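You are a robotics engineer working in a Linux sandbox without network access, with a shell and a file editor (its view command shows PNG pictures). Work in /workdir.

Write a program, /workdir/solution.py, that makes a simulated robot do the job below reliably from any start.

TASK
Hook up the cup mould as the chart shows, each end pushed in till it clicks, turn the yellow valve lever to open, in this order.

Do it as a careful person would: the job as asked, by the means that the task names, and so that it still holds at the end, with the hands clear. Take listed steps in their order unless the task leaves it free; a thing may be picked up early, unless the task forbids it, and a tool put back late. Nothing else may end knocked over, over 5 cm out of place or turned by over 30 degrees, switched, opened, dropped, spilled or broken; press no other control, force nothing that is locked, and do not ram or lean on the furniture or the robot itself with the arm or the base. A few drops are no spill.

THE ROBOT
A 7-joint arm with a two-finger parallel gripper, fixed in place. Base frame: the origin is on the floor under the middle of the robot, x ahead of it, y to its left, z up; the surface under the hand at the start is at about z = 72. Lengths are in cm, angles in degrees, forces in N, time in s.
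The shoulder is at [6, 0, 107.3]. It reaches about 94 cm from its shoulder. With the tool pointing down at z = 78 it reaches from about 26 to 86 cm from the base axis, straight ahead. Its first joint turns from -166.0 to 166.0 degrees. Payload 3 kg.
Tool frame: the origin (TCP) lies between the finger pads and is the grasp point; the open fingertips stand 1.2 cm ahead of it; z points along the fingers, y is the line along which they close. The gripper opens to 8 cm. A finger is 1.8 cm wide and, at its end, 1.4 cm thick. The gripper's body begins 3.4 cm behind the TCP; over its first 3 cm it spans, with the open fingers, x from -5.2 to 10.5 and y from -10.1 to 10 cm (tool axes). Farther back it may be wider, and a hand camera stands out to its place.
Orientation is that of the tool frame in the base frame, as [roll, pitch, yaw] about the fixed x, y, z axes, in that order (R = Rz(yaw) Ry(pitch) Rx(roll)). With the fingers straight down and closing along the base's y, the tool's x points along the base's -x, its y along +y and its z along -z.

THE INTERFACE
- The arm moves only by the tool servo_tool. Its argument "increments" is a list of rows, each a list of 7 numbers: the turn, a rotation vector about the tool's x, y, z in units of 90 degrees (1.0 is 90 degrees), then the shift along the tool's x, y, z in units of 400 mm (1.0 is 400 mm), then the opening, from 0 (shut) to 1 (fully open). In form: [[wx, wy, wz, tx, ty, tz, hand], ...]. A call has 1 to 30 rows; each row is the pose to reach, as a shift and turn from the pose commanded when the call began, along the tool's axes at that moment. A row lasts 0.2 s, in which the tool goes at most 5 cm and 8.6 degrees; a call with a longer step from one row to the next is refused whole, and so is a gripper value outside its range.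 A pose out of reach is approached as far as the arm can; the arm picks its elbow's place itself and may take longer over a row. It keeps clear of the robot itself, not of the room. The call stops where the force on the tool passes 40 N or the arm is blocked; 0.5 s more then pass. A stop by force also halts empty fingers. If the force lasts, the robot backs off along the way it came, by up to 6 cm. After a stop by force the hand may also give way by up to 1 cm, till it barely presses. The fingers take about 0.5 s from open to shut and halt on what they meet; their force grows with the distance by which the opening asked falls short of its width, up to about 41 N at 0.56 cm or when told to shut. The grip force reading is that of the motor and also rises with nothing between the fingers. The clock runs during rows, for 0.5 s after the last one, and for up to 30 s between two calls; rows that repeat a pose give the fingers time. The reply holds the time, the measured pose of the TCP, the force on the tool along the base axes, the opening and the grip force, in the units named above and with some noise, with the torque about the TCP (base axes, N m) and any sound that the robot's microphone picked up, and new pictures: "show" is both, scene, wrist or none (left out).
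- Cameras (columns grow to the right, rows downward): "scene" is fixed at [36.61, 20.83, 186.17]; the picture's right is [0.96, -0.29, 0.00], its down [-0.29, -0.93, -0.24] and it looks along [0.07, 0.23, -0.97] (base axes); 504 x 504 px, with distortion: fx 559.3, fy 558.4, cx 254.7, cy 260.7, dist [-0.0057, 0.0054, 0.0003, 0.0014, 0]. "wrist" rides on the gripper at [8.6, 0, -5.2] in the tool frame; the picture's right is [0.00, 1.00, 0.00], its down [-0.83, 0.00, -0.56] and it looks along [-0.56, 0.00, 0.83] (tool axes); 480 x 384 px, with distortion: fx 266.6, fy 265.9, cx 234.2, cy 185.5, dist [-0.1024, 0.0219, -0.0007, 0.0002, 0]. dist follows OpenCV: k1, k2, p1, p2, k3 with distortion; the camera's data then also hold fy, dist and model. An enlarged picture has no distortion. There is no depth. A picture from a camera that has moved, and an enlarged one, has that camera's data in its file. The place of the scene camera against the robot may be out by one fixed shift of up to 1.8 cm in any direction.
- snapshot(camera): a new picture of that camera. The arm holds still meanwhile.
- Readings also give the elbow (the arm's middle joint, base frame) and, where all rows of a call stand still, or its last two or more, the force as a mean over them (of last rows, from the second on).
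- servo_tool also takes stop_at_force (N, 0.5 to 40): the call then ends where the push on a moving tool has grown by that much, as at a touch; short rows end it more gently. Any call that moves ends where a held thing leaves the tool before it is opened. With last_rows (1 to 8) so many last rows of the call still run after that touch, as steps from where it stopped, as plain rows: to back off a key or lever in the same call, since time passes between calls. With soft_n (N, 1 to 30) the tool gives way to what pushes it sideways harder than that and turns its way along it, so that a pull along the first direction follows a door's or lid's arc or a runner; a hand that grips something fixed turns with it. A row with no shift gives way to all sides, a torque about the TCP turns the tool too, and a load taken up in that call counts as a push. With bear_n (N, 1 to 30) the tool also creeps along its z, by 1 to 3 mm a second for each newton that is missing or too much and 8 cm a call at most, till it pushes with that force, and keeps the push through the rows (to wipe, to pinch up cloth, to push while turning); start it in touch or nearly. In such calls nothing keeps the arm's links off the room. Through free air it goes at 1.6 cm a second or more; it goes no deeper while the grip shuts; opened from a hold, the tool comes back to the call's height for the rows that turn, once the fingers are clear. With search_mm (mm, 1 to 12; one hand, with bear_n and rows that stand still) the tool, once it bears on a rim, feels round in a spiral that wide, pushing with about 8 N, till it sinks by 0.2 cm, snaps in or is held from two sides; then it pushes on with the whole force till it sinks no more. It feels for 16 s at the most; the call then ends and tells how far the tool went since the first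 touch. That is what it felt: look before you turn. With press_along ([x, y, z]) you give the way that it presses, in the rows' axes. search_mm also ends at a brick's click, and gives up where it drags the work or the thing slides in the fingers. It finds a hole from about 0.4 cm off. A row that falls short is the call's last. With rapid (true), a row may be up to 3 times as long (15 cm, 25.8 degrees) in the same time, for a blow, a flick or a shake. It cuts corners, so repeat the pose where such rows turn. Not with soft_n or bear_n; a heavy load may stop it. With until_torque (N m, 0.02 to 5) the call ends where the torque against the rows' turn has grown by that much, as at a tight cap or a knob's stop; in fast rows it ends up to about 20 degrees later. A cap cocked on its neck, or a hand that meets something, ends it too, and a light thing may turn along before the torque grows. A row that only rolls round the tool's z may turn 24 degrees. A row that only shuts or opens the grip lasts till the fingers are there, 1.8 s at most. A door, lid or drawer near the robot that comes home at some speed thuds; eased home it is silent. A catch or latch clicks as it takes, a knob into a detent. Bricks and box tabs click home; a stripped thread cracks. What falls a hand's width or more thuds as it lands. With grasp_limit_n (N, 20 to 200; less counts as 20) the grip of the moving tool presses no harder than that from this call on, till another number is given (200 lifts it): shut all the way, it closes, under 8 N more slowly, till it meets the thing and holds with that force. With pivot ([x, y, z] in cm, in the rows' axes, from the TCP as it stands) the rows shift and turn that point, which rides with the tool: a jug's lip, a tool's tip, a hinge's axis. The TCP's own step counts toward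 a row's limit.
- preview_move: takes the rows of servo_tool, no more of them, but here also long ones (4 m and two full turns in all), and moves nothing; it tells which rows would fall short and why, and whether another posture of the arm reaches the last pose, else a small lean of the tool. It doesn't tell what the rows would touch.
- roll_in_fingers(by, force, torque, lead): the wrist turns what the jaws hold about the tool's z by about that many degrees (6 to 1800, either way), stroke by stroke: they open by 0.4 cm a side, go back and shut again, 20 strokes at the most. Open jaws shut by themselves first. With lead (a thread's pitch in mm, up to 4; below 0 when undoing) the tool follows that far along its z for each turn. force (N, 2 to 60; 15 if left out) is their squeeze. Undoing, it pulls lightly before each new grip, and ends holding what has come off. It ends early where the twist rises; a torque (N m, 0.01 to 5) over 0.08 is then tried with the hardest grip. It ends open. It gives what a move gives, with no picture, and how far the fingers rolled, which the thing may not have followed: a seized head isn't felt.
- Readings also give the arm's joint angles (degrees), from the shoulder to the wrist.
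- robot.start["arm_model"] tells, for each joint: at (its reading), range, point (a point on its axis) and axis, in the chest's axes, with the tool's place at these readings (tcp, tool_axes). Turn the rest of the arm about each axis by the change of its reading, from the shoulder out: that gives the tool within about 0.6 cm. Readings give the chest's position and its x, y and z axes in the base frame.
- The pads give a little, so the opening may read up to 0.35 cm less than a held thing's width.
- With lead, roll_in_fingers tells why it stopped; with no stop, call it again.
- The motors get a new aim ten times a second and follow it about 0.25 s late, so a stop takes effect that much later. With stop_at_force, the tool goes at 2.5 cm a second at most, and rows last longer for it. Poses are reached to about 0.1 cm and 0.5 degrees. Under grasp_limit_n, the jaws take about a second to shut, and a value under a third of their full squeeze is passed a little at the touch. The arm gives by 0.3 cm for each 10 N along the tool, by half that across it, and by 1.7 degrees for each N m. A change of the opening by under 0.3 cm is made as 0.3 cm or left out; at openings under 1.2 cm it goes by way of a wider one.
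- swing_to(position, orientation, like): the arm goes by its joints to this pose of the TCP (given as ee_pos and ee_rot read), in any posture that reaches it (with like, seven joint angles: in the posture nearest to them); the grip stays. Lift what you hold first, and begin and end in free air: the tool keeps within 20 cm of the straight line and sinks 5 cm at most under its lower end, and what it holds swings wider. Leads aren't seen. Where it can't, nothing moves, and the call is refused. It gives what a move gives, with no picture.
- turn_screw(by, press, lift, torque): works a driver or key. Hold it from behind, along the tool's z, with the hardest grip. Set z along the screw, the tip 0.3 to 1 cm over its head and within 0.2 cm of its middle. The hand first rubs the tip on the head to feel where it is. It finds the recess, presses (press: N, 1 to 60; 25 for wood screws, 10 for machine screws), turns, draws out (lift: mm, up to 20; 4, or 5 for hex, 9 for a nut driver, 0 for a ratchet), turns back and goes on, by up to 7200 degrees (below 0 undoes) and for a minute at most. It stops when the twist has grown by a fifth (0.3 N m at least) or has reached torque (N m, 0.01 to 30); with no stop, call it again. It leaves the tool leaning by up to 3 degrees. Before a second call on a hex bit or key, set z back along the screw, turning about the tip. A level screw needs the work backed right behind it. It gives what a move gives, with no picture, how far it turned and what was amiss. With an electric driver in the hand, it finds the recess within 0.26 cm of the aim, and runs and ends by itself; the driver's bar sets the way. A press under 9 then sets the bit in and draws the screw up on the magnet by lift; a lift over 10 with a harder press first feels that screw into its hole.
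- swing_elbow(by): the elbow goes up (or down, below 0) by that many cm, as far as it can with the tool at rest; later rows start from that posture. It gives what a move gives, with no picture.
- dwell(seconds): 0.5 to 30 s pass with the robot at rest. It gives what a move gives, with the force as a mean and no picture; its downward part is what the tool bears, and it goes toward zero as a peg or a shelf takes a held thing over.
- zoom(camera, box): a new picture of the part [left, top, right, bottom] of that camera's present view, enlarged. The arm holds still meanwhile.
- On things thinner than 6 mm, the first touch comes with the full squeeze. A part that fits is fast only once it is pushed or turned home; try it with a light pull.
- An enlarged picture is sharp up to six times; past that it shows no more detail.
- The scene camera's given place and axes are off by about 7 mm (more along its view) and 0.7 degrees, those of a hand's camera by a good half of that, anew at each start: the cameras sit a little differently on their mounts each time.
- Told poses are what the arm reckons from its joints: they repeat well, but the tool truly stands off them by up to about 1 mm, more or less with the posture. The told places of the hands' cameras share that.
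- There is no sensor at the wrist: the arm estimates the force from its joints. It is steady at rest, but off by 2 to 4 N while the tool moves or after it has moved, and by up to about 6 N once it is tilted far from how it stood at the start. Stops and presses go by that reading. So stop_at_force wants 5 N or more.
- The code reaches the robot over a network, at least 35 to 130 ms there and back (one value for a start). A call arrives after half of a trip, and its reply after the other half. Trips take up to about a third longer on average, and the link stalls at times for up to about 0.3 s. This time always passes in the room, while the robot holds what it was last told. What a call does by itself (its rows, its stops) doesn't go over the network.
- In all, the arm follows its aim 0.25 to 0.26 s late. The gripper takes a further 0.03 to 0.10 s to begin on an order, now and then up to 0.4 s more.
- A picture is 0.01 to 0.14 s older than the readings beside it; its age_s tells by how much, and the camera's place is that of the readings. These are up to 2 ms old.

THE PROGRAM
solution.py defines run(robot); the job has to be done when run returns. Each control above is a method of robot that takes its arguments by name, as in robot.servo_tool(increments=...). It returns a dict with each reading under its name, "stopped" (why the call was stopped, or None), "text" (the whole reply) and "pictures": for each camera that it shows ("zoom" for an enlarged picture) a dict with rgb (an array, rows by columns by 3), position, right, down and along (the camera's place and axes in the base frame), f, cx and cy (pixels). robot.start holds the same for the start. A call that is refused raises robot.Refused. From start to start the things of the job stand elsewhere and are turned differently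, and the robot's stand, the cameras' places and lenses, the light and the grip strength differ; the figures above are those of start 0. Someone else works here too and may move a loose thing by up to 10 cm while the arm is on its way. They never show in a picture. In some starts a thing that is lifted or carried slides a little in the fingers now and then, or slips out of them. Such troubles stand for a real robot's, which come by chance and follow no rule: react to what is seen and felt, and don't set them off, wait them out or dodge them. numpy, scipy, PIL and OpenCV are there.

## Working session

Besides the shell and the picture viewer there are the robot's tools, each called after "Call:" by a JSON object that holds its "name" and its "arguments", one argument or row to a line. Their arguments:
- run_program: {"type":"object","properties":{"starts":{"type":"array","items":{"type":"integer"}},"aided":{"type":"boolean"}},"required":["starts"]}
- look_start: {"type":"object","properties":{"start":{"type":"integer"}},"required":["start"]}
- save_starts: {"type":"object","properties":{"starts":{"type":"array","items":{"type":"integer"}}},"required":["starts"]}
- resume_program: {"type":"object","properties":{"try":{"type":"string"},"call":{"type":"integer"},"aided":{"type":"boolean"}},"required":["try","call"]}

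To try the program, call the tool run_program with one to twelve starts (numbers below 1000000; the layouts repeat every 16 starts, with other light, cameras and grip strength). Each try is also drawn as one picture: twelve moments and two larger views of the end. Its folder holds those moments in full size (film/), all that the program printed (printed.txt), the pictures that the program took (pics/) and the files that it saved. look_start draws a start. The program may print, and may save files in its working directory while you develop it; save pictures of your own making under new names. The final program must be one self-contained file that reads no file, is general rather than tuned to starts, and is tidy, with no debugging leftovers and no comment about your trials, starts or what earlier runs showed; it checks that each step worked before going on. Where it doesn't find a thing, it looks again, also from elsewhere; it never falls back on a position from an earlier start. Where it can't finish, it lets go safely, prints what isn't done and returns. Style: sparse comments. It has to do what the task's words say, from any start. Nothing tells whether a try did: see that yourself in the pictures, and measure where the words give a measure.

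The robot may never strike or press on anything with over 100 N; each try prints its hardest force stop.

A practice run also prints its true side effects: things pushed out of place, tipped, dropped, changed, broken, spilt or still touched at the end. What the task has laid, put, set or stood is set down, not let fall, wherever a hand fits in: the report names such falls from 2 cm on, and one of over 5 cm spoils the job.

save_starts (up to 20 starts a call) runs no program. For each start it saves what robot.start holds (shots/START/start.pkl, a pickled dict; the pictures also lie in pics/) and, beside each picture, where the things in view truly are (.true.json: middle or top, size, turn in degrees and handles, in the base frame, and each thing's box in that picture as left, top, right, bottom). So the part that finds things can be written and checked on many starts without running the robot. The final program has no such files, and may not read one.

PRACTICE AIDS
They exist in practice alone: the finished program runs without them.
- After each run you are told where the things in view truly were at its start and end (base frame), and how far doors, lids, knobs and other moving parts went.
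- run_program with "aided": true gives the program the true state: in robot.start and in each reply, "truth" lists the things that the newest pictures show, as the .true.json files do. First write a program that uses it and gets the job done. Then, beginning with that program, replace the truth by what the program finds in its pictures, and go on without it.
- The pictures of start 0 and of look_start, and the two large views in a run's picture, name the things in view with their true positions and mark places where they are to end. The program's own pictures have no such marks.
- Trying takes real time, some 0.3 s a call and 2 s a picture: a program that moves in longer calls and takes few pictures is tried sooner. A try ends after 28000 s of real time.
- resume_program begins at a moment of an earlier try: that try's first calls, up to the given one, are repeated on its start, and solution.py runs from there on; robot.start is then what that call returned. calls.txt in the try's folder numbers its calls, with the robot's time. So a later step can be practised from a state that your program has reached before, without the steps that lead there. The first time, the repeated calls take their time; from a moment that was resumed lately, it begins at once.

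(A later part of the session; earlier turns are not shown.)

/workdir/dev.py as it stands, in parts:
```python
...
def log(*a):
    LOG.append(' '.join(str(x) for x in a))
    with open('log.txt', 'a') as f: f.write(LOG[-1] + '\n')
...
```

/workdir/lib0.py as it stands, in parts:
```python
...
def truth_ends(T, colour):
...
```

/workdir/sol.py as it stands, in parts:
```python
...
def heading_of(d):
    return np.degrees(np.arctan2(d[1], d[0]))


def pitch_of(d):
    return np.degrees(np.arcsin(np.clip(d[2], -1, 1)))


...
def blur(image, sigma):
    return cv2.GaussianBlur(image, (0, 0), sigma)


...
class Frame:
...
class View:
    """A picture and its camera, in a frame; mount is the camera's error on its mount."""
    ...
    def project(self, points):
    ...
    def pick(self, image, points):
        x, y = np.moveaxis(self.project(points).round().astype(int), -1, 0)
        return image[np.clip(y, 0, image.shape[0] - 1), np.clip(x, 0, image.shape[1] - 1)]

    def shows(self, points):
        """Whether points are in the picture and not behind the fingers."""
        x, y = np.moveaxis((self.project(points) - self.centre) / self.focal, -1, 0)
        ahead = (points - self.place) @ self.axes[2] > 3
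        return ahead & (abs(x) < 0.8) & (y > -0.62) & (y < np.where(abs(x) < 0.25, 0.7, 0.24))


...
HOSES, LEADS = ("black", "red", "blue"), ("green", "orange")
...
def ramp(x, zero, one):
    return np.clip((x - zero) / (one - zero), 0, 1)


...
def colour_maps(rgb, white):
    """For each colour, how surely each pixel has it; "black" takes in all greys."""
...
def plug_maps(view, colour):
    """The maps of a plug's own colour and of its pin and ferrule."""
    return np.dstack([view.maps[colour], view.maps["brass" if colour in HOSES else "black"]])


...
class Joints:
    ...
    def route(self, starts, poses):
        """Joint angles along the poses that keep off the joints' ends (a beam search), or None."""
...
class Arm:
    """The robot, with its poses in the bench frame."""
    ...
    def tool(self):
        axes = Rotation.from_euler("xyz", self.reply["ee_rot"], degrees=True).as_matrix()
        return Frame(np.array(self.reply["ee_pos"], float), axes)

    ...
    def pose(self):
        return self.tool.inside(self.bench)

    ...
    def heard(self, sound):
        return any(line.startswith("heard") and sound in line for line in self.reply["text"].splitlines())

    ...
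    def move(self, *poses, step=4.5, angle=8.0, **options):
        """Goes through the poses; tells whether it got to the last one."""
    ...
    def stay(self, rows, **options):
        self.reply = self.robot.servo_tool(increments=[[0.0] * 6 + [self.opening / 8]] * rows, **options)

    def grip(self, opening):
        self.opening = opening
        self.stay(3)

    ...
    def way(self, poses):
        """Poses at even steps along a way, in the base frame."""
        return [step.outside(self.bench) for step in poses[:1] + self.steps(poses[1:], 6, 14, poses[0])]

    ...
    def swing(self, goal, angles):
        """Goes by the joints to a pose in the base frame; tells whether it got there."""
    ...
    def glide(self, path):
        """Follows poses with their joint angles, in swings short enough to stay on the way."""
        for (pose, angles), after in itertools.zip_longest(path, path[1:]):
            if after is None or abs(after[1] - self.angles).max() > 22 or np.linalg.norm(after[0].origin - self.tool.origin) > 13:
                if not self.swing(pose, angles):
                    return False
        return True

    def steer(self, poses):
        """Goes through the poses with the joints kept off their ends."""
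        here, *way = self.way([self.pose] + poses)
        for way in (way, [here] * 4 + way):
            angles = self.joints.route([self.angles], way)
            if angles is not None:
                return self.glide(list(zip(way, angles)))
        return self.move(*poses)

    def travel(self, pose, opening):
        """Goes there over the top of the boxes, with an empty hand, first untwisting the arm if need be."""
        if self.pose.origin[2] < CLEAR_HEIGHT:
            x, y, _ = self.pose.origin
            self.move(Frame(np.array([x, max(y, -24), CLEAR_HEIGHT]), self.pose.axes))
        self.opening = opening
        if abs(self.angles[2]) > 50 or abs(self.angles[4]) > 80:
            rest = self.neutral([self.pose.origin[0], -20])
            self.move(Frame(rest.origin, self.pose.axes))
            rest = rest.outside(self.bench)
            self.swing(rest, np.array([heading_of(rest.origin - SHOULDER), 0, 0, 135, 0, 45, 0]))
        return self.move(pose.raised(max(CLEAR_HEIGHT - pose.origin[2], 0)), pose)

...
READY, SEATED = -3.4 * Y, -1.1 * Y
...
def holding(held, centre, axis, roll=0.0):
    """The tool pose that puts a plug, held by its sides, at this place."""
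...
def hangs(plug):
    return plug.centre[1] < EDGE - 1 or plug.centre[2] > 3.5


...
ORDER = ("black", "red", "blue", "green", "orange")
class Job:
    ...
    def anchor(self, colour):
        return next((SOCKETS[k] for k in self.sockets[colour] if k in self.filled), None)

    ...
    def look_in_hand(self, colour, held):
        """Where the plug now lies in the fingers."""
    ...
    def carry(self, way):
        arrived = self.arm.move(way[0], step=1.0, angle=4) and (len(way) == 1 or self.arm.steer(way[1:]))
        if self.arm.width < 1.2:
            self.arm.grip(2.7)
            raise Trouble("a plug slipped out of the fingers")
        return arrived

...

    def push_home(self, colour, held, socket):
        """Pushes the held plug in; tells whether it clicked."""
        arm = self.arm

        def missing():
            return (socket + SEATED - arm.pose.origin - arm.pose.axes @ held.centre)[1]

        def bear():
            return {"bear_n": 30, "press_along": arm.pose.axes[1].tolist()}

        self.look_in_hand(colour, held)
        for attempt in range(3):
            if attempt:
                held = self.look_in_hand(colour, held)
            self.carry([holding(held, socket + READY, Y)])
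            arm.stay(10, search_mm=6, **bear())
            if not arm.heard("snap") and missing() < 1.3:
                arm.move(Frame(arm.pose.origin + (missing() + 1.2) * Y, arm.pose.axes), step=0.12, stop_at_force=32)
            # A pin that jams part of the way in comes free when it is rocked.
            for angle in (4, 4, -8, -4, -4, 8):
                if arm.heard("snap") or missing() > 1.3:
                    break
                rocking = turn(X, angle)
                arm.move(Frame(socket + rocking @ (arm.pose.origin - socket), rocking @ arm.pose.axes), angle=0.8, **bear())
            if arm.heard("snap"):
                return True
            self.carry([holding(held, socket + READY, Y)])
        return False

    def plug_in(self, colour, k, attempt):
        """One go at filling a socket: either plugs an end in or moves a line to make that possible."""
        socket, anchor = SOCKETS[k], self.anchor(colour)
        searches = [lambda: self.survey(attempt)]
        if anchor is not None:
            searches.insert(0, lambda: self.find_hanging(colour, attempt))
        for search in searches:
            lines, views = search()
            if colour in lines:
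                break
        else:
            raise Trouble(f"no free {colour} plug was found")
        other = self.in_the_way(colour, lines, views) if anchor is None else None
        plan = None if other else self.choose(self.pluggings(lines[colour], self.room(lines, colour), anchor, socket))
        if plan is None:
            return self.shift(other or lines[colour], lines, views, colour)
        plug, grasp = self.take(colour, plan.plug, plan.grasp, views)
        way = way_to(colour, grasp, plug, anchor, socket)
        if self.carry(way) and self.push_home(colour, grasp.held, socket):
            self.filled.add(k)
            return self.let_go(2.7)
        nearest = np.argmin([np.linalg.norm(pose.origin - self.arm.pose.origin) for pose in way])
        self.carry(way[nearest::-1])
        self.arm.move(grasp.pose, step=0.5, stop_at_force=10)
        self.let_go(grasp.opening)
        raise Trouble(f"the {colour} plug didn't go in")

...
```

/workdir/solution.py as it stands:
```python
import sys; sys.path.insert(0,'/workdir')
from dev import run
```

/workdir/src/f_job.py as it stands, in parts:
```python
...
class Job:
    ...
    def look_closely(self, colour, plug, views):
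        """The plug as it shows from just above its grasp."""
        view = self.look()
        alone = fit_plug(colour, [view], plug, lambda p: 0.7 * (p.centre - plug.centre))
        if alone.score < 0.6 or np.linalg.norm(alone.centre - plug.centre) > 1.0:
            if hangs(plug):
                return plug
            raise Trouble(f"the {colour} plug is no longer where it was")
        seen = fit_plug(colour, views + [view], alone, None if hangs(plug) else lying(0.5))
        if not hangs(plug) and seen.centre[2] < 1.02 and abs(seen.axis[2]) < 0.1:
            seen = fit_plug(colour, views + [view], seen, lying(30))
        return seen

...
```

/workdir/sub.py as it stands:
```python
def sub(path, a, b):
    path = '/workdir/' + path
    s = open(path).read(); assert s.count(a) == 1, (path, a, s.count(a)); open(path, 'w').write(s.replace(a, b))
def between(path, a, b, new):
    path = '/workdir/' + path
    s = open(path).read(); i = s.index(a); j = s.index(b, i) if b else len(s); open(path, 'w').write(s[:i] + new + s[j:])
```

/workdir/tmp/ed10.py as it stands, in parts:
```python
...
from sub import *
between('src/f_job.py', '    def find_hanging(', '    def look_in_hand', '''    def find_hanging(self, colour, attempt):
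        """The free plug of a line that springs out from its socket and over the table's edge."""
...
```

View /workdir/runs/031_start30/film.png

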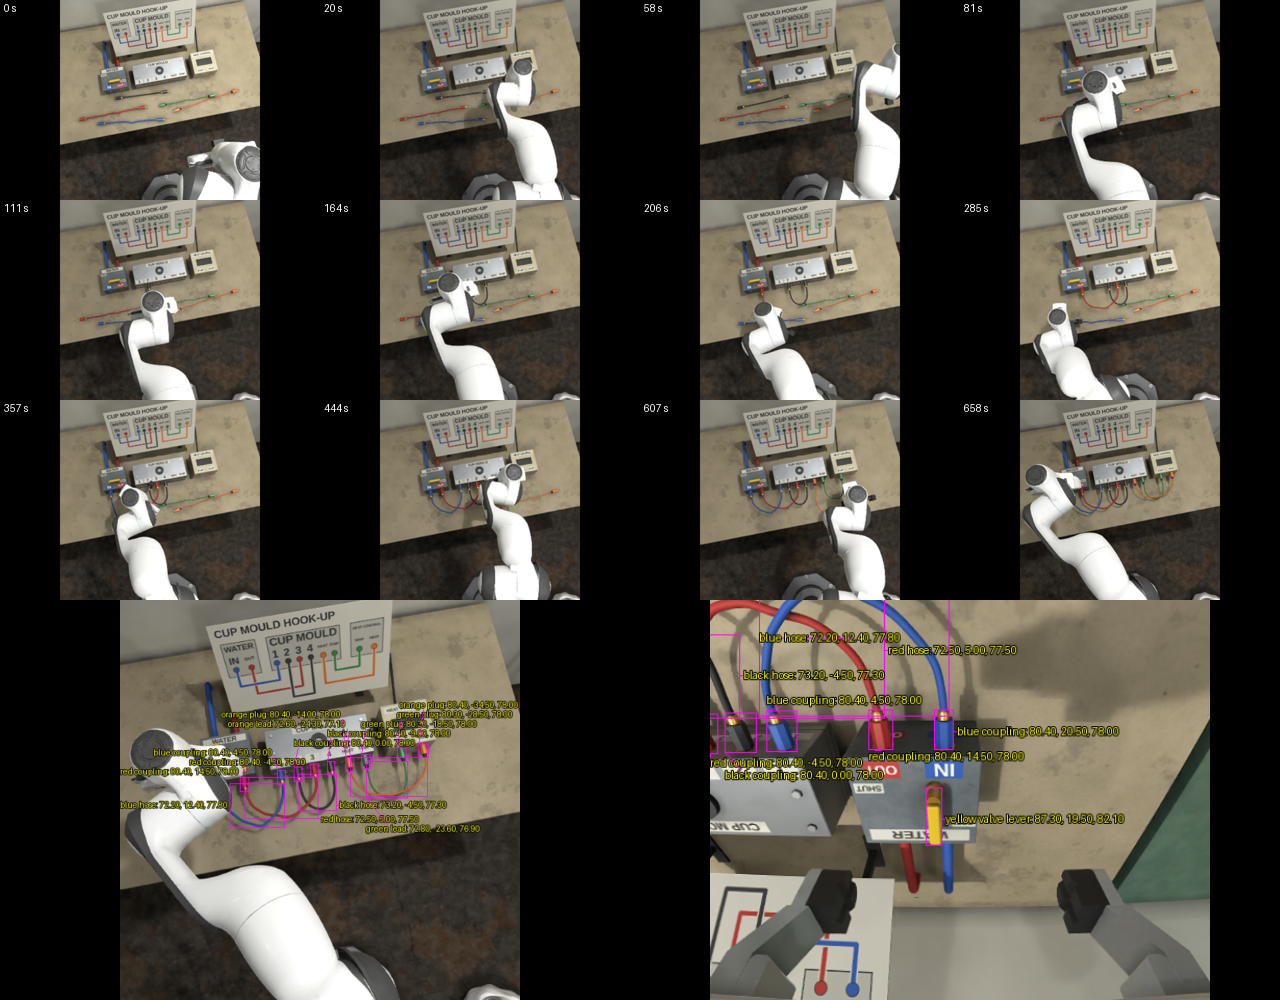

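```bash
cd /workdir && grep -h "swing_to {" runs/029*/log.txt runs/031*/log.txt runs/028*/log.txt | sed -E "s/\{.*\}//" | cut -c1-200; grep -A6 "#335 took" runs/029_start16/log.txt | cut -c1-220 | sed -E 's/ +/ /g'; grep -B3 "#335 took" runs/029_start16/log.txt | cut -c1-200; grep -B2 -A3 "#372 took\|#305 took" runs/029_start{16,18,24}/log.txt runs/031*/log.txt | grep -E "hanging|in hand" | cut -c1-220| sed -E 's/ +/ /g'; ls runs/029_start16/pics | grep png | tail -22 | tr '\n' ' '
```

```text
   #349 swing_to   ['heard: thud'] F [0.6, -0.4, 1.0] w 1.57 q [39, 34, 2, 117, 0, 17, -4]
   #352 swing_to   ['heard: thud'] F [0.5, 0.9, 0.6] w 1.58 q [-10, 49, -1, 91, 7, 28, -16]
 #335 took orange [ 33.84 -18.99 0.7 ] h177 p-11 s0.69 ERR mm [ 3 0 -2] deg 14 held [-0.98 0. 0.21] tool z [-0.19 0.02 -0.98] w 1.57 q [42, 35, -2, 129, 7, 17, -100]
 #346 in hand [-0.41 -0.2 -0.18] [-0.02 0.03 -0.23] s0.95 fit ERR mm [-1 0 1] deg 3 | prior ERR mm [3 2 3] deg 15
 #349 servo_tool {'stop_at_force': 32} stopped in row 14: the force on the tool passed its limit at 40 N (the readings are from after the stop); the [] F [-1.2, -1.8, 3.7] w 1.6 q [41, 41, 0, 110, 2, 18, -6]
 #351 in hand [-0.24 -0.21 -0.25] [ 0. 0.02 -0.42] s0.87 fit ERR mm [-2 -1 2] deg 2 | prior ERR mm [0 1 4] deg 23
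 #353 servo_tool {'bear_n': 30, 'search_mm': 6} stopped in row 10: it sank and bears again, or is held from two sides; the commanded pose is now the measured ['heard: snap'] F [0.5, -0.4, 1.2] w 1.6 q [42, 48, -1, 88,
 #353 push orange 33.5 True off [-0.16 -0.14 -0.41]
#361 t599 hanging orange (34,-31,-10.6|-94|1.0) [ 33.75 -31.15 -10.64] h-94 p-74 s0.97ERR mm [ 2 -1 0] deg 3
  #318 push green 38.0 True off [-0.29 -0.11  0.13]
#327 t529 survey orange (68,-22,0.8|-3|2.5) (34,-19,0.8|175|2.0)
  chose cost 2.1 margin 36 q [30, 26, 6, 131, 19, 26, -112]
  #335 took orange [ 33.84 -18.99   0.7 ] h177 p-11 s0.69 ERR mm [ 3  0 -2] deg 14 held [-0.98  0.    0.21] tool z [-0.19  0.02 -0.98] w 1.57 q [42, 35, -2, 129, 7, 17, -100]
runs/029_start16/log.txt-#361 t599 hanging orange (34,-31,-10.6|-94|1.0) [ 33.75 -31.15 -10.64] h-94 p-74 s0.97ERR mm [ 2 -1 0] deg 3
runs/029_start16/log.txt- #392 in hand [-0.25 -0.21 0.31] [ 0.02 0.01 -0.05] s0.81 fit ERR mm [-2 -3 1] deg 8 | prior ERR mm [ 0 -1 -2] deg 5
runs/029_start24/log.txt-#294 t468 hanging green (38,-30,-4.2|-90|3.4) [ 38.2 -30.44 -4.19] h-90 p-49 s3.41ERR mm [ 0 -3 -1] deg 6
runs/029_start24/log.txt- #321 in hand [-0.58 -0.04 0.3 ] [ 0.01 0.01 -0.03] s0.84 fit ERR mm [-4 0 3] deg 5 | prior ERR mm [1 1 0] deg 3
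runs/031_start26/log.txt-#361 t555 hanging orange (35,-30,-10.9|-85|1.0) [ 34.7 -30.46 -10.93] h-85 p-81 s1.00ERR mm [-2 -1 0] deg 1
runs/031_start26/log.txt- #391 in hand [-0.31 0.03 0.27] [ 0.02 0.01 -0.05] s0.96 fit ERR mm [-2 0 1] deg 6 | prior ERR mm [ 1 0 -2] deg 2
327_wrist.png 330_wrist.png 339_wrist.png 359_wrist.png 367_wrist.png 369_wrist.png 371_wrist.png 376_wrist.png 391_wrist.png 397_wrist.png 404_wrist.png 407_wrist.png 416_wrist.png 440_wrist.png 448_wrist.png 450_wrist.png 452_wrist.png 454_wrist.png 456_wrist.png 459_wrist.png 465_wrist.png 467_wrist.png 
```

```bash
cd /workdir && cat > tmp/t_ov.py <<'E'
import sys, pickle, glob, json; sys.path.insert(0,'/workdir')
import numpy as np, sol, cv2; from sol import *
from lib0 import truth_ends
np.set_printoptions(precision=2, suppress=True, linewidth=200)
def load(run, n, bench, white):
    line = next(l for l in open(run + '/log.txt') if ' bench True' in l)
    mount = np.array(line.split('] [')[1].split(']')[0].split(), float)
    p = f'{run}/pics/{n:03d}_wrist'
    d = json.load(open(p + '.json')); d['rgb'] = cv2.imread(p + '.png')[..., ::-1].copy(); d['position'] = np.array(d['position'])
    v = View(d, bench, mount); v.maps = colour_maps(v.rgb, white); return v
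if __name__ == '__main__':
    f, colour, n = sys.argv[1], sys.argv[2], int(sys.argv[3]); run = f.rsplit('/', 1)[0]
    (lines, views, white), bench, truth, filled, sockets, sh = pickle.load(open(f, 'rb'))
    for v in views: v.maps = colour_maps(v.rgb, white)
    v = load(run, n, bench, white)
    E = [((c - bench.origin) @ bench.axes, d @ bench.axes) for c, d in truth_ends(truth, colour)]
    c, d = min(E, key=lambda e: np.linalg.norm(e[0] - v.place)); print(c, heading_of(d), pitch_of(d), white)
    tiles = []
    for w in [v] + [w for w in views if w.shows(c)]:
        x, y = w.project(c).round().astype(int); r = int(4.5 * 266 / np.linalg.norm(c - w.place))
        crop = lambda im: cv2.resize(cv2.copyMakeBorder(im, r, r, r, r, 0)[y:y+2*r, x:x+2*r], (320, 320), interpolation=cv2.INTER_CUBIC)
        m = plug_maps(w, colour)
        tiles.append(np.vstack([crop(w.rgb), crop((np.dstack([m[..., 1], m[..., 0], m[..., 1]]) * 255).astype(np.uint8))]))
    cv2.imwrite('tmp/ov.png', np.hstack(tiles)[..., ::-1])
E
python tmp/t_ov.py runs/029_start16/327_survey.pkl orange 376
```

```text
[ 33.61 -19.09   0.84] 175.68758652793667 0.0 [194.37 179.   144.51]
```

View /workdir/tmp/ov.png

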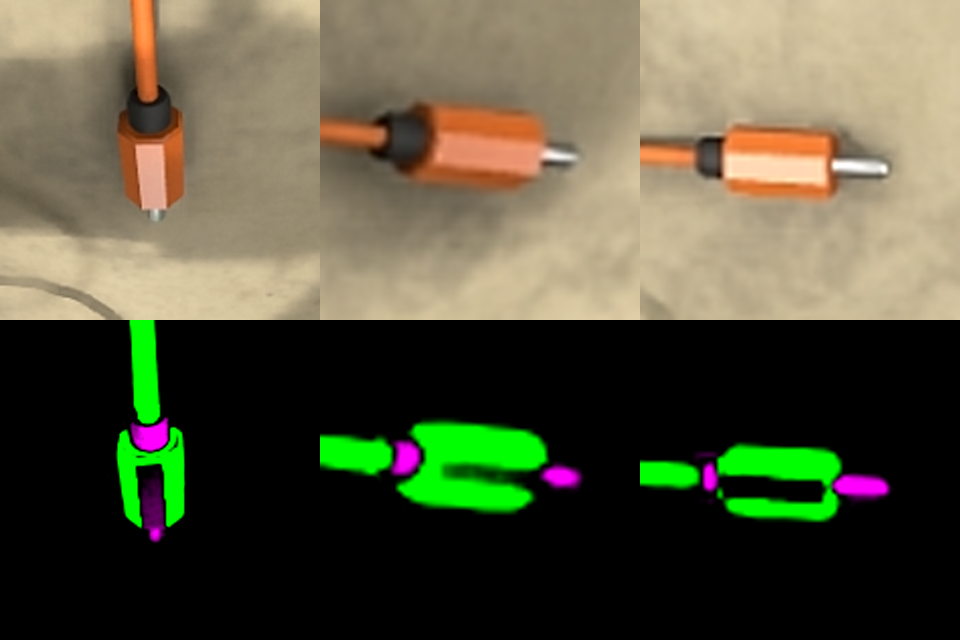

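```bash
cd /workdir && python - <<'E'
from sub import *
sub('src/f_job.py', "if not hangs(plug) and seen.centre[2] < 1.02 and abs(seen.axis[2]) < 0.1:", "if not hangs(plug) and seen.centre[2] < 1.0:")
import re, glob, numpy as np
rows = []
for f in sorted(glob.glob('runs/02[89]*/log.txt') + glob.glob('runs/031*/log.txt')):
    took = None
    for l in open(f):
        if ' took ' in l: took = l
        if 'in hand' in l and took:
            m = re.findall(r'ERR mm \[([^\]]*)\] deg (\d+)', l)
            if len(m) < 2: continue
            ahead = 'held [-' not in took
            rows.append((ahead, took.split()[2], [*map(int, m[0][0].split()), int(m[0][1])], [*map(int, m[1][0].split()), int(m[1][1])], f, l.split()[0]))
            took = None
for ahead in (False, True):
    for grp in (('black', 'red', 'blue'), ('green', 'orange')):
        R = [r for r in rows if r[0] == ahead and r[1] in grp]
        a, b = np.array([r[2] for r in R]), np.array([r[3] for r in R])
        print('ahead' if ahead else 'behind', grp[0], len(R), 'fit', a.mean(0).round(1), a.std(0).round(1), '| prior', b.mean(0).round(1), b.std(0).round(1))
for r in rows:
    if max(map(abs, r[3][:3])) >= 4 or r[3][3] >= 7: print(r)
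E
```

```text
behind black 54 fit [-0.2  0.1 -0.2  2.5] [1.7 0.7 2.3 4.8] | prior [ 0.1 -0.1 -0.1  2. ] [1.2 0.7 1.2 2.2]
behind green 32 fit [-2.4  0.1  1.4  1.5] [1.1 0.8 0.8 1. ] | prior [ 0.  -0.  -0.2  1.8] [1.3 0.7 1.3 2.8]
ahead black 25 fit [-1.9 -0.2  0.9  3.4] [1.8 1.2 1.6 2.4] | prior [ 0.2 -0.1 -0.8  1.2] [0.8 0.6 1.  1.1]
ahead green 23 fit [-2.7 -0.1  1.7  5.7] [0.8 0.9 0.7 2.1] | prior [ 0.7 -0.1 -1.   2.8] [1.3 0.6 1.  2.4]
(False, 'black', [1, 1, -1, 5], [3, 1, 0, 10], 'runs/029_start16/log.txt', '#60')
(False, 'red', [0, -1, 1, 4], [-2, 1, 4, 2], 'runs/029_start16/log.txt', '#176')
(False, 'blue', [1, 0, 0, 4], [5, 2, -3, 5], 'runs/029_start16/log.txt', '#207')
(False, 'orange', [-1, 0, 1, 3], [3, 2, 3, 15], 'runs/029_start16/log.txt', '#346')
(True, 'green', [-3, 0, 2, 10], [3, -1, -2, 8], 'runs/029_start17/log.txt', '#323')
(False, 'black', [2, -1, 1, 2], [0, -1, 2, 8], 'runs/029_start24/log.txt', '#38')
```

```bash
cd /workdir && python - <<'E'
import re, glob, numpy as np
S = {}
for f in sorted(glob.glob('runs/02[1-9]*/log.txt') + glob.glob('runs/031*/log.txt')):
    for l in open(f):
        m = re.match(r'  seat (\w+) \[([^\]]*)\] .* s([\d.]+)', l)
        if m: S.setdefault(m[1], []).append((float(m[2].split()[1]), float(m[3])))
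for c, v in S.items():
    v = np.array(v); print(c, len(v), 'y', v[:, 0].min(), v[:, 0].mean().round(2), v[:, 0].max(), 'score', np.sort(v[:, 1])[:4])
E
awk 'length > 120 {print FILENAME": "FNR}' src/*.py; python -m pyflakes sol.py 2>&1 | head
```

```text
black 61 y -4.91 -4.75 -4.68 score [0.   0.67 0.7  0.73]
red 49 y -5.01 -4.72 -4.56 score [0.   0.97 0.98 0.98]
blue 56 y -4.8 -4.71 -4.45 score [0.92 0.93 0.93 0.93]
green 58 y -4.88 -4.7 -4.62 score [0.98 0.98 0.98 0.98]
orange 60 y -4.94 -4.59 -4.45 score [0.94 0.95 0.97 0.97]
src/c_see.py: 126
src/d_arm.py: 201
src/f_job.py: 293
python3.13: No module named pyflakes
```

```bash
cd /workdir && grep -H "seat.* s0.00" runs/0[23]*/log.txt | cut -c1-120; for f in $(grep -l "seat.* s0.00" runs/0[23]*/log.txt); do grep -B6 -m1 "seat.* s0.00" $f | cut -c1-200; done; cat src/c_see.py | sed -n 120,128p
```

```text
runs/021_start2/log.txt:  seat black [19.5 -4.7  6. ] h90 p0 s0.00
runs/021_start2/log.txt:  seat red [ 5.  -4.7  6. ] h90 p0 s0.00
  TROUBLE in shift there is no way to move the orange line
  TROUBLE in plug_in there is no way to move the orange line
   #359 servo_tool {}  ['out of reach, approached as far as the arm can: row 1 (row 1: joint 6, 7 at its end (1 is at the shoulder); short by 3.3 cm and 3.0 degrees)'] F [0.8, -1.5, 0.8] w 8.0 q [-92,
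   #361 servo_tool {}  ['out of reach, approached as far as the arm can: row 1 (row 1: joint 6, 7 at its end (1 is at the shoulder); short by 3.8 cm and 5.0 degrees)'] F [1.7, -2.1, 0.5] w 8.0 q [-93,
   #363 servo_tool {}  ['out of reach, approached as far as the arm can: row 1 (row 1: joint 6, 7 at its end (1 is at the shoulder); short by 3.5 cm and 4.0 degrees)'] F [2.1, -2.8, 0.5] w 8.0 q [-93,
   #365 servo_tool {}  ['out of reach, approached as far as the arm can: row 1 (row 1: joint 6, 7 at its end (1 is at the shoulder); short by 3.5 cm and 3.0 degrees)'] F [1.2, -0.9, -1.7] w 8.0 q [-93
  seat black [19.5 -4.7  6. ] h90 p0 s0.00
    maps = [plug_maps(view, colour) for view in views]
    totals, shown = np.zeros(len(points)), []
    for view, image in zip(views, maps):
        scale = view.focal[0] / np.median(np.linalg.norm(points - view.place, axis=1))
        near = cv2.dilate(blur(image[..., 1], scale * 0.2), np.ones((int(scale * 4) | 1,) * 2, np.uint8))
        shown.append(view.shows(points))
        totals += shown[-1] * view.pick(blur(image[..., 0], scale * 0.45) * ramp(near, -0.2 if colour in HOSES else -2, 0.4), points)
    votes = np.sum(shown, 0)
    best = np.argsort(-totals / (votes + 0.3))[:900]
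```

```bash
cd /workdir && python - <<'E'
from sub import *
sub('src/c_see.py', """        shown.append(view.shows(points))
        totals += shown[-1] * view.pick(blur(image[..., 0], scale * 0.45) * ramp(near, -0.2 if colour in HOSES else -2, 0.4), points)
""", """        body = blur(image[..., 0], scale * 0.45) * ramp(near, -0.2 if colour in HOSES else -2, 0.4)
        shown.append(view.shows(points))
        totals += shown[-1] * view.pick(body, points)
""")
sub('src/c_see.py', """    maps = [plug_maps(view, colour) for view in views]
    totals, shown""", """    if not len(points):
        return []
    maps = [plug_maps(view, colour) for view in views]
    totals, shown""")
between('src/d_arm.py', "        for (pose, angles), after in itertools.zip_longest", "    def steer", '''        def near(pose, angles):
            return abs(angles - self.angles).max() <= 22 and np.linalg.norm(pose.origin - self.tool.origin) <= 13

        for stop, after in itertools.zip_longest(path, path[1:]):
            if not (after and near(*after)) and not self.swing(*stop):
                return False
        return True

''')
between('src/d_arm.py', "        here, *way = self.way([self.pose] + poses)", "    def travel", '''        here, *way = self.way([self.pose] + poses)
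        for pauses in (0, 4):
            stops = [here] * pauses + way
            angles = self.joints.route([self.angles], stops)
            if angles is not None:
                return self.glide(list(zip(stops, angles)))
        return self.move(*poses)

''')
between('src/f_job.py', "    def push_home", "    def plug_in", '''    def push(self, held, socket):
        """Feels for the hole and pushes the plug in; tells whether it clicked."""
        arm = self.arm

        def missing():
            return (socket + SEATED - arm.pose.origin - arm.pose.axes @ held.centre)[1]

        def part_way_in():
            return not arm.heard("snap") and missing() < 1.3

        arm.stay(10, search_mm=6, bear_n=30, press_along=arm.pose.axes[1].tolist())
        if part_way_in():
            arm.move(Frame(arm.pose.origin + (missing() + 1.2) * Y, arm.pose.axes), step=0.12, stop_at_force=32)
        # A pin that jams at a slant comes free when it is rocked.
        for rocking in (turn(X, angle) for angle in (4, 4, -8, -4, -4, 8)):
            if not part_way_in():
                break
            rocked = Frame(socket + rocking @ (arm.pose.origin - socket), rocking @ arm.pose.axes)
            arm.move(rocked, angle=0.8, bear_n=30, press_along=arm.pose.axes[1].tolist())
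        return arm.heard("snap")

    def push_home(self, colour, held, socket):
        """Pushes up to three times, with a look at the plug in the fingers after each miss."""
        for attempt in range(3):
            if attempt:
                held = self.look_in_hand(colour, held)
            ready = [holding(held, socket + READY, Y)]
            self.carry(ready)
            if self.push(held, socket):
                return True
            self.carry(ready)
        return False

''')
E
./build.sh; awk 'length > 120 {print FILENAME": "FNR}' src/*.py; python - <<'E'
import ast, re
s = open('/workdir/sol.py').read(); t = ast.parse(s)
names = set()
for n in ast.walk(t):
    if isinstance(n, (ast.FunctionDef, ast.ClassDef)): names.add(n.name)
    if isinstance(n, ast.Name) and isinstance(n.ctx, ast.Store): names.add(n.id)
    if isinstance(n, ast.Attribute) and isinstance(n.ctx, ast.Store): names.add(n.attr)
    if isinstance(n, ast.arg): names.add(n.arg)
print([n for n in names if len(re.findall(r'\b%s\b' % n, s)) < 2], len(s.splitlines()))
E
N=4 python smoke.py runs/021_start8/071_survey.pkl red 2>&1 | tail -5
```

```text
['run'] 1261
 chose cost 5.2 margin 17 q [80, 42, 3, 103, 10, 28, -53]
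 #14 took red [-24. -7.63 0.84] h171 p-2 s1.00 held [-0.98 0. 0.21] w 1.58 q [80, 50, 4, 99, 10, 24, -53]
 chose cost 1.3 margin 11 q [-85, 77, 34, 153, -142, 16, -158]
 #47 took red [ 24. -33. -8.] h-90 p-58 s1.00 held [-0.93 0. 0.37] w 1.58 q [-83, 88, 30, 145, -148, 20, -158]
time 7.1
```

```bash
cd /workdir && cp sol.py solution.py && mkdir -p keep && cp sol.py keep/v1.py && python -c "import solution"
```

```text
(no output)
```

Call:
{"name": "run_program", "arguments": {
  "starts": [1003,2013,3007,4004,5013,6007,7009,8000]
}}

```text
start 1003: the program ran to its end; ended at 621 s after 381 calls; force stops 1, the hardest at 40 N; side effects: none; picture: runs/032_start1003/film.png
truly, at the start (base frame, cm): red hose middle [26.9, 59.7, 72.5]; red coupling middle [15.9, 72.5, 72.8], turned 103.0 degrees; red coupling middle [37.8, 47.0, 72.8], turned -45.0 degrees; blue hose middle [24.8, 52.0, 72.5]; blue coupling middle [13.5, 63.8, 72.8], turned -157.0 degrees; blue coupling middle [36.2, 40.3, 72.8], turned -92.0 degrees; black hose middle [44.2, 49.2, 72.6]; black coupling middle [34.6, 58.3, 72.8], turned -43.0 degrees; black coupling middle [53.9, 40.0, 72.8], turned 136.0 degrees; green lead middle [59.8, 26.6, 72.5]; green plug middle [49.2, 36.2, 72.8], turned 37.0 degrees; green plug middle [70.4, 17.1, 72.8], turned 56.0 degrees; orange lead middle [61.1, 19.8, 72.4]; orange plug middle [47.5, 30.5, 72.8], turned 49.0 degrees; orange plug middle [74.7, 9.1, 72.8], turned 58.0 degrees; yellow valve lever middle [37.4, 68.8, 82.1], turned to 0.0 degrees (shut 0.0, open 90.0)
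truly, at the end (base frame, cm): red hose middle [37.1, 51.2, 77.7]; red coupling middle [49.4, 50.2, 78.0], turned -47.0 degrees; red coupling middle [36.0, 63.5, 78.0], turned 137.0 degrees; blue hose middle [31.7, 56.3, 77.9]; blue coupling middle [31.7, 67.8, 78.0], turned 133.0 degrees; blue coupling middle [43.1, 56.5, 78.0], turned 134.0 degrees; black hose middle [44.3, 45.0, 77.4]; black coupling middle [46.2, 53.3, 78.0], turned -112.0 degrees; black coupling middle [52.6, 46.9, 78.0], turned 137.0 degrees; green lead middle [57.6, 31.2, 76.7]; green plug middle [66.4, 33.1, 78.0], turned 145.0 degrees; green plug middle [59.3, 40.2, 78.0], turned -64.0 degrees; orange lead middle [57.9, 30.7, 77.0]; orange plug middle [56.1, 43.4, 78.0], turned 140.0 degrees; orange plug middle [70.6, 28.9, 78.0], turned -46.0 degrees; yellow valve lever middle [37.4, 72.0, 82.1], turned to 90.0 degrees (shut 0.0, open 90.0)
truly, parts that move: yellow valve lever turns from 0 (shut) to 90 (open) degrees: 0 at the start, 0 to 90 on the way, 90 at the end
all hooked up and the valve is open

start 2013: the program ran to its end; ended at 654 s after 406 calls; force stops 0; side effects: none; picture: runs/032_start2013/film.png
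truly, at the start (base frame, cm): red hose middle [33.3, 61.5, 72.5]; red coupling middle [22.6, 74.5, 72.8], turned 101.0 degrees; red coupling middle [43.9, 48.4, 72.8], turned -46.0 degrees; blue hose middle [31.2, 55.0, 72.5]; blue coupling middle [20.3, 67.2, 72.8], turned -159.0 degrees; blue coupling middle [42.0, 42.9, 72.8], turned -94.0 degrees; black hose middle [52.9, 45.8, 72.6]; black coupling middle [44.1, 55.7, 72.8], turned -48.0 degrees; black coupling middle [61.7, 35.8, 72.8], turned 131.0 degrees; green lead middle [62.8, 30.1, 72.6]; green plug middle [52.2, 39.5, 72.8], turned 10.0 degrees; green plug middle [72.9, 20.0, 72.9], turned -47.0 degrees; orange lead middle [67.5, 25.2, 72.4]; orange plug middle [52.4, 33.5, 72.8], turned -18.0 degrees; orange plug middle [82.7, 16.8, 72.8], turned 134.0 degrees; yellow valve lever middle [44.4, 68.9, 82.1], turned to 0.0 degrees (shut 0.0, open 90.0)
truly, at the end (base frame, cm): red hose middle [44.2, 51.3, 77.5]; red coupling middle [43.1, 63.6, 78.0], turned 150.0 degrees; red coupling middle [56.4, 50.2, 78.0], turned 131.0 degrees; blue hose middle [38.7, 56.4, 77.7]; blue coupling middle [38.8, 67.8, 78.0], turned 144.0 degrees; blue coupling middle [50.1, 56.5, 78.0], turned -153.0 degrees; black hose middle [51.4, 45.1, 77.3]; black coupling middle [53.3, 53.3, 78.0], turned -170.0 degrees; black coupling middle [59.7, 47.0, 78.0], turned 140.0 degrees; green lead middle [64.6, 31.3, 76.9]; green plug middle [73.4, 33.2, 78.0], turned -40.0 degrees; green plug middle [66.3, 40.2, 78.0], turned -36.0 degrees; orange lead middle [64.9, 30.7, 77.1]; orange plug middle [63.2, 43.4, 78.0], turned 83.0 degrees; orange plug middle [77.7, 28.9, 78.0], turned -47.0 degrees; yellow valve lever middle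 [44.4, 72.0, 82.1], turned to 90.0 degrees (shut 0.0, open 90.0)
truly, parts that move: yellow valve lever turns from 0 (shut) to 90 (open) degrees: 0 at the start, 0 to 90 on the way, 90 at the end
all hooked up and the valve is open

start 3007: the program ran to its end; ended at 644 s after 418 calls; force stops 0; side effects: none; picture: runs/032_start3007/film.png
truly, at the start (base frame, cm): red hose middle [21.2, 65.4, 72.5]; red coupling middle [9.6, 77.6, 72.8], turned 106.0 degrees; red coupling middle [32.8, 53.3, 72.8], turned -42.0 degrees; blue hose middle [18.9, 57.8, 72.5]; blue coupling middle [8.7, 70.5, 72.8], turned -162.0 degrees; blue coupling middle [29.1, 45.1, 72.8], turned -97.0 degrees; black hose middle [47.5, 43.8, 72.6]; black coupling middle [39.9, 54.7, 72.8], turned -54.0 degrees; black coupling middle [55.1, 32.9, 72.8], turned 124.0 degrees; green lead middle [52.1, 31.2, 72.5]; green plug middle [42.4, 41.7, 72.8], turned 32.0 degrees; green plug middle [61.7, 20.7, 72.8], turned 51.0 degrees; orange lead middle [52.5, 25.1, 72.4]; orange plug middle [38.4, 35.1, 72.8], turned 52.0 degrees; orange plug middle [66.6, 15.1, 72.8], turned 61.0 degrees; yellow valve lever middle [33.8, 72.4, 82.1], turned to 0.0 degrees (shut 0.0, open 90.0)
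truly, at the end (base frame, cm): red hose middle [33.6, 54.9, 77.2]; red coupling middle [45.8, 53.7, 78.0], turned -47.0 degrees; red coupling middle [32.5, 67.1, 78.0], turned 138.0 degrees; blue hose middle [28.3, 59.9, 78.1]; blue coupling middle [39.5, 60.0, 78.0], turned 143.0 degrees; blue coupling middle [28.2, 71.3, 78.0], turned -23.0 degrees; black hose middle [40.8, 48.6, 77.1]; black coupling middle [49.1, 50.5, 78.0], turned 137.0 degrees; black coupling middle [42.7, 56.9, 78.0], turned -151.0 degrees; green lead middle [54.1, 34.9, 76.4]; green plug middle [62.8, 36.7, 78.0], turned -55.0 degrees; green plug middle [55.7, 43.7, 78.0], turned -46.0 degrees; orange lead middle [54.4, 34.3, 76.8]; orange plug middle [52.6, 47.0, 78.0], turned 7.0 degrees; orange plug middle [67.1, 32.5, 78.0], turned -43.0 degrees; yellow valve lever middle [33.8, 75.6, 82.1], turned to 90.0 degrees (shut 0.0, open 90.0)
truly, parts that move: yellow valve lever turns from 0 (shut) to 90 (open) degrees: 0 at the start, 0 to 90 on the way, 90 at the end
all hooked up and the valve is open

start 4004: the program ran to its end; ended at 649 s after 392 calls; force stops 0; side effects: none; picture: runs/032_start4004/film.png
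truly, at the start (base frame, cm): red hose middle [33.9, 52.4, 72.5]; red coupling middle [22.6, 64.8, 72.8], turned 105.0 degrees; red coupling middle [45.3, 40.0, 72.8], turned -43.0 degrees; blue hose middle [26.0, 51.8, 72.5]; blue coupling middle [14.5, 63.5, 72.8], turned -156.0 degrees; blue coupling middle [37.4, 40.3, 72.8], turned -91.0 degrees; black hose middle [44.5, 46.8, 72.6]; black coupling middle [34.0, 54.9, 72.8], turned -37.0 degrees; black coupling middle [55.0, 38.6, 72.8], turned 142.0 degrees; green lead middle [58.7, 36.4, 72.5]; green plug middle [48.3, 46.2, 72.8], turned 36.0 degrees; green plug middle [69.0, 26.6, 72.8], turned 55.0 degrees; orange lead middle [63.2, 22.9, 72.4]; orange plug middle [51.5, 35.7, 72.8], turned 40.0 degrees; orange plug middle [74.8, 10.1, 72.8], turned 49.0 degrees; yellow valve lever middle [40.9, 65.3, 82.1], turned to 0.0 degrees (shut 0.0, open 90.0)
truly, at the end (base frame, cm): red hose middle [40.7, 47.7, 77.8]; red coupling middle [52.9, 46.6, 78.0], turned -47.0 degrees; red coupling middle [39.5, 60.0, 78.0], turned 136.0 degrees; blue hose middle [35.3, 52.8, 78.2]; blue coupling middle [46.6, 53.0, 78.0], turned -56.0 degrees; blue coupling middle [35.3, 64.3, 78.0], turned 131.0 degrees; black hose middle [47.8, 41.5, 77.4]; black coupling middle [49.8, 49.8, 78.0], turned -161.0 degrees; black coupling middle [56.1, 43.4, 78.0], turned -48.0 degrees; green lead middle [61.1, 27.8, 76.6]; green plug middle [69.9, 29.6, 78.0], turned -44.0 degrees; green plug middle [62.8, 36.7, 78.0], turned -116.0 degrees; orange lead middle [61.4, 27.2, 76.7]; orange plug middle [74.2, 25.4, 78.0], turned -46.0 degrees; orange plug middle [59.7, 39.9, 78.0], turned -129.0 degrees; yellow valve lever middle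 [40.9, 68.5, 82.1], turned to 90.0 degrees (shut 0.0, open 90.0)
truly, parts that move: yellow valve lever turns from 0 (shut) to 90 (open) degrees: 0 at the start, 0 to 90 on the way, 90 at the end
all hooked up and the valve is open

start 5013: the program ran to its end; ended at 762 s after 466 calls; force stops 0; side effects: none; picture: runs/032_start5013/film.png
truly, at the start (base frame, cm): red hose middle [40.9, 47.5, 72.5]; red coupling middle [29.0, 59.4, 72.8], turned 107.0 degrees; red coupling middle [52.9, 35.7, 72.8], turned -40.0 degrees; blue hose middle [33.3, 42.5, 72.5]; blue coupling middle [23.7, 55.7, 72.8], turned -165.0 degrees; blue coupling middle [42.9, 29.4, 72.8], turned -100.0 degrees; black hose middle [52.8, 26.3, 72.6]; black coupling middle [44.7, 36.9, 72.8], turned 38.0 degrees; black coupling middle [61.1, 16.0, 72.8], turned 38.0 degrees; green lead middle [67.9, 19.3, 72.5]; green plug middle [60.8, 31.6, 72.8], turned -28.0 degrees; green plug middle [74.2, 6.5, 72.8], turned 67.0 degrees; orange lead middle [68.4, 9.1, 72.4]; orange plug middle [54.3, 19.1, 72.8], turned 6.0 degrees; orange plug middle [82.4, -1.0, 72.8], turned 147.0 degrees; yellow valve lever middle [44.4, 54.7, 82.1], turned to 0.0 degrees (shut 0.0, open 90.0)
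truly, at the end (base frame, cm): red hose middle [44.2, 37.1, 77.6]; red coupling middle [43.1, 49.4, 78.0], turned 143.0 degrees; red coupling middle [56.5, 36.0, 78.0], turned -46.0 degrees; blue hose middle [38.8, 42.2, 77.9]; blue coupling middle [50.1, 42.4, 78.0], turned -48.0 degrees; blue coupling middle [38.8, 53.6, 77.9], turned 138.0 degrees; black hose middle [51.4, 30.9, 77.2]; black coupling middle [59.7, 32.8, 78.0], turned -44.0 degrees; black coupling middle [53.3, 39.2, 78.0], turned 135.0 degrees; green lead middle [65.1, 16.8, 76.9]; green plug middle [73.4, 19.0, 78.0], turned -11.0 degrees; green plug middle [66.3, 26.1, 78.0], turned -64.0 degrees; orange lead middle [64.9, 16.5, 76.8]; orange plug middle [77.7, 14.8, 78.0], turned -49.0 degrees; orange plug middle [63.2, 29.3, 78.0], turned -52.0 degrees; yellow valve lever middle [44.4, 57.9, 82.1], turned to 90.0 degrees (shut 0.0, open 90.0)
truly, parts that move: yellow valve lever turns from 0 (shut) to 90 (open) degrees: 0 at the start, 0 to 90 on the way, 90 at the end
all hooked up and the valve is open

start 6007: the program ran to its end; ended at 705 s after 455 calls; force stops 0; side effects: none; picture: runs/032_start6007/film.png
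truly, at the start (base frame, cm): red hose middle [30.1, 57.3, 72.5]; red coupling middle [18.3, 69.3, 72.8], turned 107.0 degrees; red coupling middle [41.9, 45.3, 72.8], turned -41.0 degrees; blue hose middle [35.7, 59.2, 72.5]; blue coupling middle [23.4, 69.8, 72.8], turned -152.0 degrees; blue coupling middle [48.1, 48.5, 72.8], turned -87.0 degrees; black hose middle [47.2, 45.6, 72.6]; black coupling middle [37.4, 54.6, 72.8], turned -42.0 degrees; black coupling middle [57.0, 36.6, 72.8], turned 137.0 degrees; green lead middle [57.4, 31.8, 72.5]; green plug middle [45.0, 39.0, 72.8], turned 49.0 degrees; green plug middle [69.7, 24.7, 72.8], turned 68.0 degrees; orange lead middle [52.9, 24.4, 72.4]; orange plug middle [39.2, 35.0, 72.8], turned 50.0 degrees; orange plug middle [66.6, 13.8, 72.8], turned 58.0 degrees; yellow valve lever middle [37.4, 68.8, 82.1], turned to 0.0 degrees (shut 0.0, open 90.0)
truly, at the end (base frame, cm): red hose middle [37.1, 51.3, 77.5]; red coupling middle [49.4, 50.1, 78.0], turned -48.0 degrees; red coupling middle [36.0, 63.5, 78.0], turned 138.0 degrees; blue hose middle [31.7, 56.3, 77.8]; blue coupling middle [31.8, 67.8, 78.0], turned -178.0 degrees; blue coupling middle [43.1, 56.5, 78.0], turned 135.0 degrees; black hose middle [44.3, 45.1, 77.3]; black coupling middle [46.2, 53.3, 78.0], turned -178.0 degrees; black coupling middle [52.6, 46.9, 78.0], turned -53.0 degrees; green lead middle [57.7, 31.3, 76.8]; green plug middle [59.3, 40.2, 78.0], turned -25.0 degrees; green plug middle [66.4, 33.1, 78.0], turned -61.0 degrees; orange lead middle [57.9, 30.7, 77.2]; orange plug middle [56.1, 43.4, 78.0], turned 88.0 degrees; orange plug middle [70.6, 28.9, 78.0], turned -39.0 degrees; yellow valve lever middle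 [37.4, 72.0, 82.1], turned to 90.0 degrees (shut 0.0, open 90.0)
truly, parts that move: yellow valve lever turns from 0 (shut) to 90 (open) degrees: 0 at the start, 0 to 90 on the way, 90 at the end
all hooked up and the valve is open

start 7009: the program ran to its end; ended at 660 s after 414 calls; force stops 0; side effects: none; picture: runs/032_start7009/film.png
truly, at the start (base frame, cm): red hose middle [77.6, 11.2, 72.5]; red coupling middle [77.4, 28.0, 72.8], turned -157.0 degrees; red coupling middle [78.5, -5.5, 72.8], turned -174.0 degrees; blue hose middle [64.8, 11.3, 72.5]; blue coupling middle [62.9, 27.5, 72.8], turned -115.0 degrees; blue coupling middle [66.7, -4.9, 72.8], turned 149.0 degrees; black hose middle [69.9, -6.8, 72.6]; black coupling middle [66.7, 6.1, 72.8], turned 14.0 degrees; black coupling middle [73.5, -19.7, 72.8], turned 15.0 degrees; green lead middle [69.2, -26.4, 72.5]; green plug middle [69.7, -12.2, 72.8], turned -174.0 degrees; green plug middle [68.7, -40.6, 72.8], turned 7.0 degrees; orange lead middle [63.7, -33.0, 72.4]; orange plug middle [63.0, -15.7, 72.8], turned 0.0 degrees; orange plug middle [64.5, -50.3, 72.8], turned 9.0 degrees; yellow valve lever middle [85.1, 17.2, 82.1], turned to 0.0 degrees (shut 0.0, open 90.0)
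truly, at the end (base frame, cm): red hose middle [72.5, 5.0, 77.6]; red coupling middle [80.4, 14.4, 78.0], turned 115.0 degrees; red coupling middle [80.4, -4.5, 78.0], turned -83.0 degrees; blue hose middle [72.2, 12.4, 77.9]; blue coupling middle [80.4, 20.5, 78.0], turned 99.0 degrees; blue coupling middle [80.4, 4.5, 78.1], turned -1.0 degrees; black hose middle [73.2, -4.5, 77.4]; black coupling middle [80.4, 0.0, 78.0], turned -91.0 degrees; black coupling middle [80.4, -9.0, 78.0], turned 90.0 degrees; green lead middle [72.7, -23.6, 77.2]; green plug middle [80.3, -18.5, 78.0], turned -146.0 degrees; green plug middle [80.3, -28.5, 78.0], turned -67.0 degrees; orange lead middle [72.7, -24.3, 76.9]; orange plug middle [80.4, -14.0, 78.0], turned -87.0 degrees; orange plug middle [80.4, -34.5, 78.0], turned 28.0 degrees; yellow valve lever middle [87.4, 19.5, 82.1], turned to 90.0 degrees (shut 0.0, open 90.0)
truly, parts that move: yellow valve lever turns from 0 (shut) to 90 (open) degrees: 0 at the start, 0 to 90 on the way, 90 at the end
all hooked up and the valve is open

start 8000: the program ran to its end; ended at 613 s after 400 calls; force stops 0; side effects: none; picture: runs/032_start8000/film.png
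truly, at the start (base frame, cm): red hose middle [33.4, 64.4, 72.5]; red coupling middle [21.8, 76.6, 72.8], turned 106.0 degrees; red coupling middle [44.9, 52.2, 72.8], turned -42.0 degrees; blue hose middle [22.8, 53.6, 72.5]; blue coupling middle [10.1, 63.8, 72.8], turned -150.0 degrees; blue coupling middle [35.6, 43.5, 72.8], turned -84.0 degrees; black hose middle [43.3, 49.8, 72.6]; black coupling middle [33.1, 58.3, 72.8], turned -39.0 degrees; black coupling middle [53.6, 41.3, 72.8], turned 140.0 degrees; green lead middle [57.0, 28.8, 72.5]; green plug middle [47.7, 39.5, 72.8], turned 30.0 degrees; green plug middle [66.3, 18.0, 72.8], turned 49.0 degrees; orange lead middle [57.6, 20.0, 72.4]; orange plug middle [46.3, 33.0, 72.8], turned 38.0 degrees; orange plug middle [69.0, 7.0, 72.8], turned 47.0 degrees; yellow valve lever middle [37.4, 68.8, 82.1], turned to 0.0 degrees (shut 0.0, open 90.0)
truly, at the end (base frame, cm): red hose middle [37.1, 51.3, 77.6]; red coupling middle [49.4, 50.2, 78.0], turned -40.0 degrees; red coupling middle [36.0, 63.6, 78.0], turned 136.0 degrees; blue hose middle [31.7, 56.3, 77.8]; blue coupling middle [31.7, 67.8, 78.0], turned 143.0 degrees; blue coupling middle [43.1, 56.5, 78.0], turned 136.0 degrees; black hose middle [44.3, 45.1, 77.3]; black coupling middle [46.2, 53.3, 78.0], turned 149.0 degrees; black coupling middle [52.6, 46.9, 78.0], turned -94.0 degrees; green lead middle [57.8, 31.2, 76.8]; green plug middle [59.3, 40.2, 78.0], turned -90.0 degrees; green plug middle [66.4, 33.1, 78.0], turned -138.0 degrees; orange lead middle [57.8, 30.7, 76.9]; orange plug middle [56.1, 43.4, 78.0], turned -156.0 degrees; orange plug middle [70.6, 28.9, 78.0], turned -45.0 degrees; yellow valve lever middle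 [37.4, 72.0, 82.1], turned to 90.0 degrees (shut 0.0, open 90.0)
truly, parts that move: yellow valve lever turns from 0 (shut) to 90 (open) degrees: 0 at the start, 0 to 90 on the way, 90 at the end
all hooked up and the valve is open
```

```bash
cd /workdir && python - <<'E'
import re, glob, numpy as np
for f in sorted(glob.glob('runs/02[89]*/log.txt') + glob.glob('runs/031*/log.txt')):
    last, touched, out = {}, set(), []
    for l in open(f):
        if ' took ' in l: touched.add(l.split()[2])
        if ' survey ' in l:
            for part in l.split(' survey ')[1].split(';'):
                w = part.split()
                if not w: continue
                P = np.array(sorted([[float(a), float(b)] for a, b in re.findall(r'\((-?\d+),(-?\d+),', part)]))
                if w[0] in last and w[0] not in touched and P.shape == last[w[0]].shape and abs(P - last[w[0]]).max() > 2:
                    out.append((l.split()[0], w[0], (P - last[w[0]]).astype(int).tolist(), sorted(touched)))
                last[w[0]] = P
            touched = set()
    if out: print(f.split('/')[1], out)
E
cat > devslip.py <<'E'
"""Dev only: lets go of a plug during chosen carries, to exercise the recovery."""
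import sys; sys.path.insert(0, '/workdir')
import dev, sol, numpy as np
from sol import *
state = {'n': 0, 'swings': 0, 'armed': None}
_take, _swing = Job.take, Arm.swing
def take(self, colour, plug, grasp, views):
    r = _take(self, colour, plug, grasp, views)
    key = (colour, 1 if self.anchor(colour) is None else 2)
    state['armed'] = state['plan'].pop(key, None); state['swings'] = 0
    return r
def swing(self, goal, angles):
    r = _swing(self, goal, angles)
    if state['armed'] is not None and self.opening == 0:
        state['swings'] += 1
        if state['swings'] >= state['armed']:
            state['armed'] = None; dev.log('  LET SLIP at', self.pose.origin)
            self.grip(2.6); self.grip(0.0)
    return r
Job.take, Arm.swing = take, swing
def run(robot):
    seed = int(abs(robot.start['ee_pos'][0] * 100 + robot.start['ee_pos'][1] * 10000))
    rng = np.random.default_rng(seed)
    a, b, c = rng.permutation(5)[:3]
    state['plan'] = {(ORDER[a], 1): int(rng.integers(1, 5)), (ORDER[b], 1): int(rng.integers(1, 3)), (ORDER[c], 2): int(rng.integers(2, 9))}
    dev.log('plan', state['plan'])
    dev.run(robot)
E
printf "import sys; sys.path.insert(0,'/workdir')\nfrom devslip import run\n" > solution.py
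```

```text
(no output)
```

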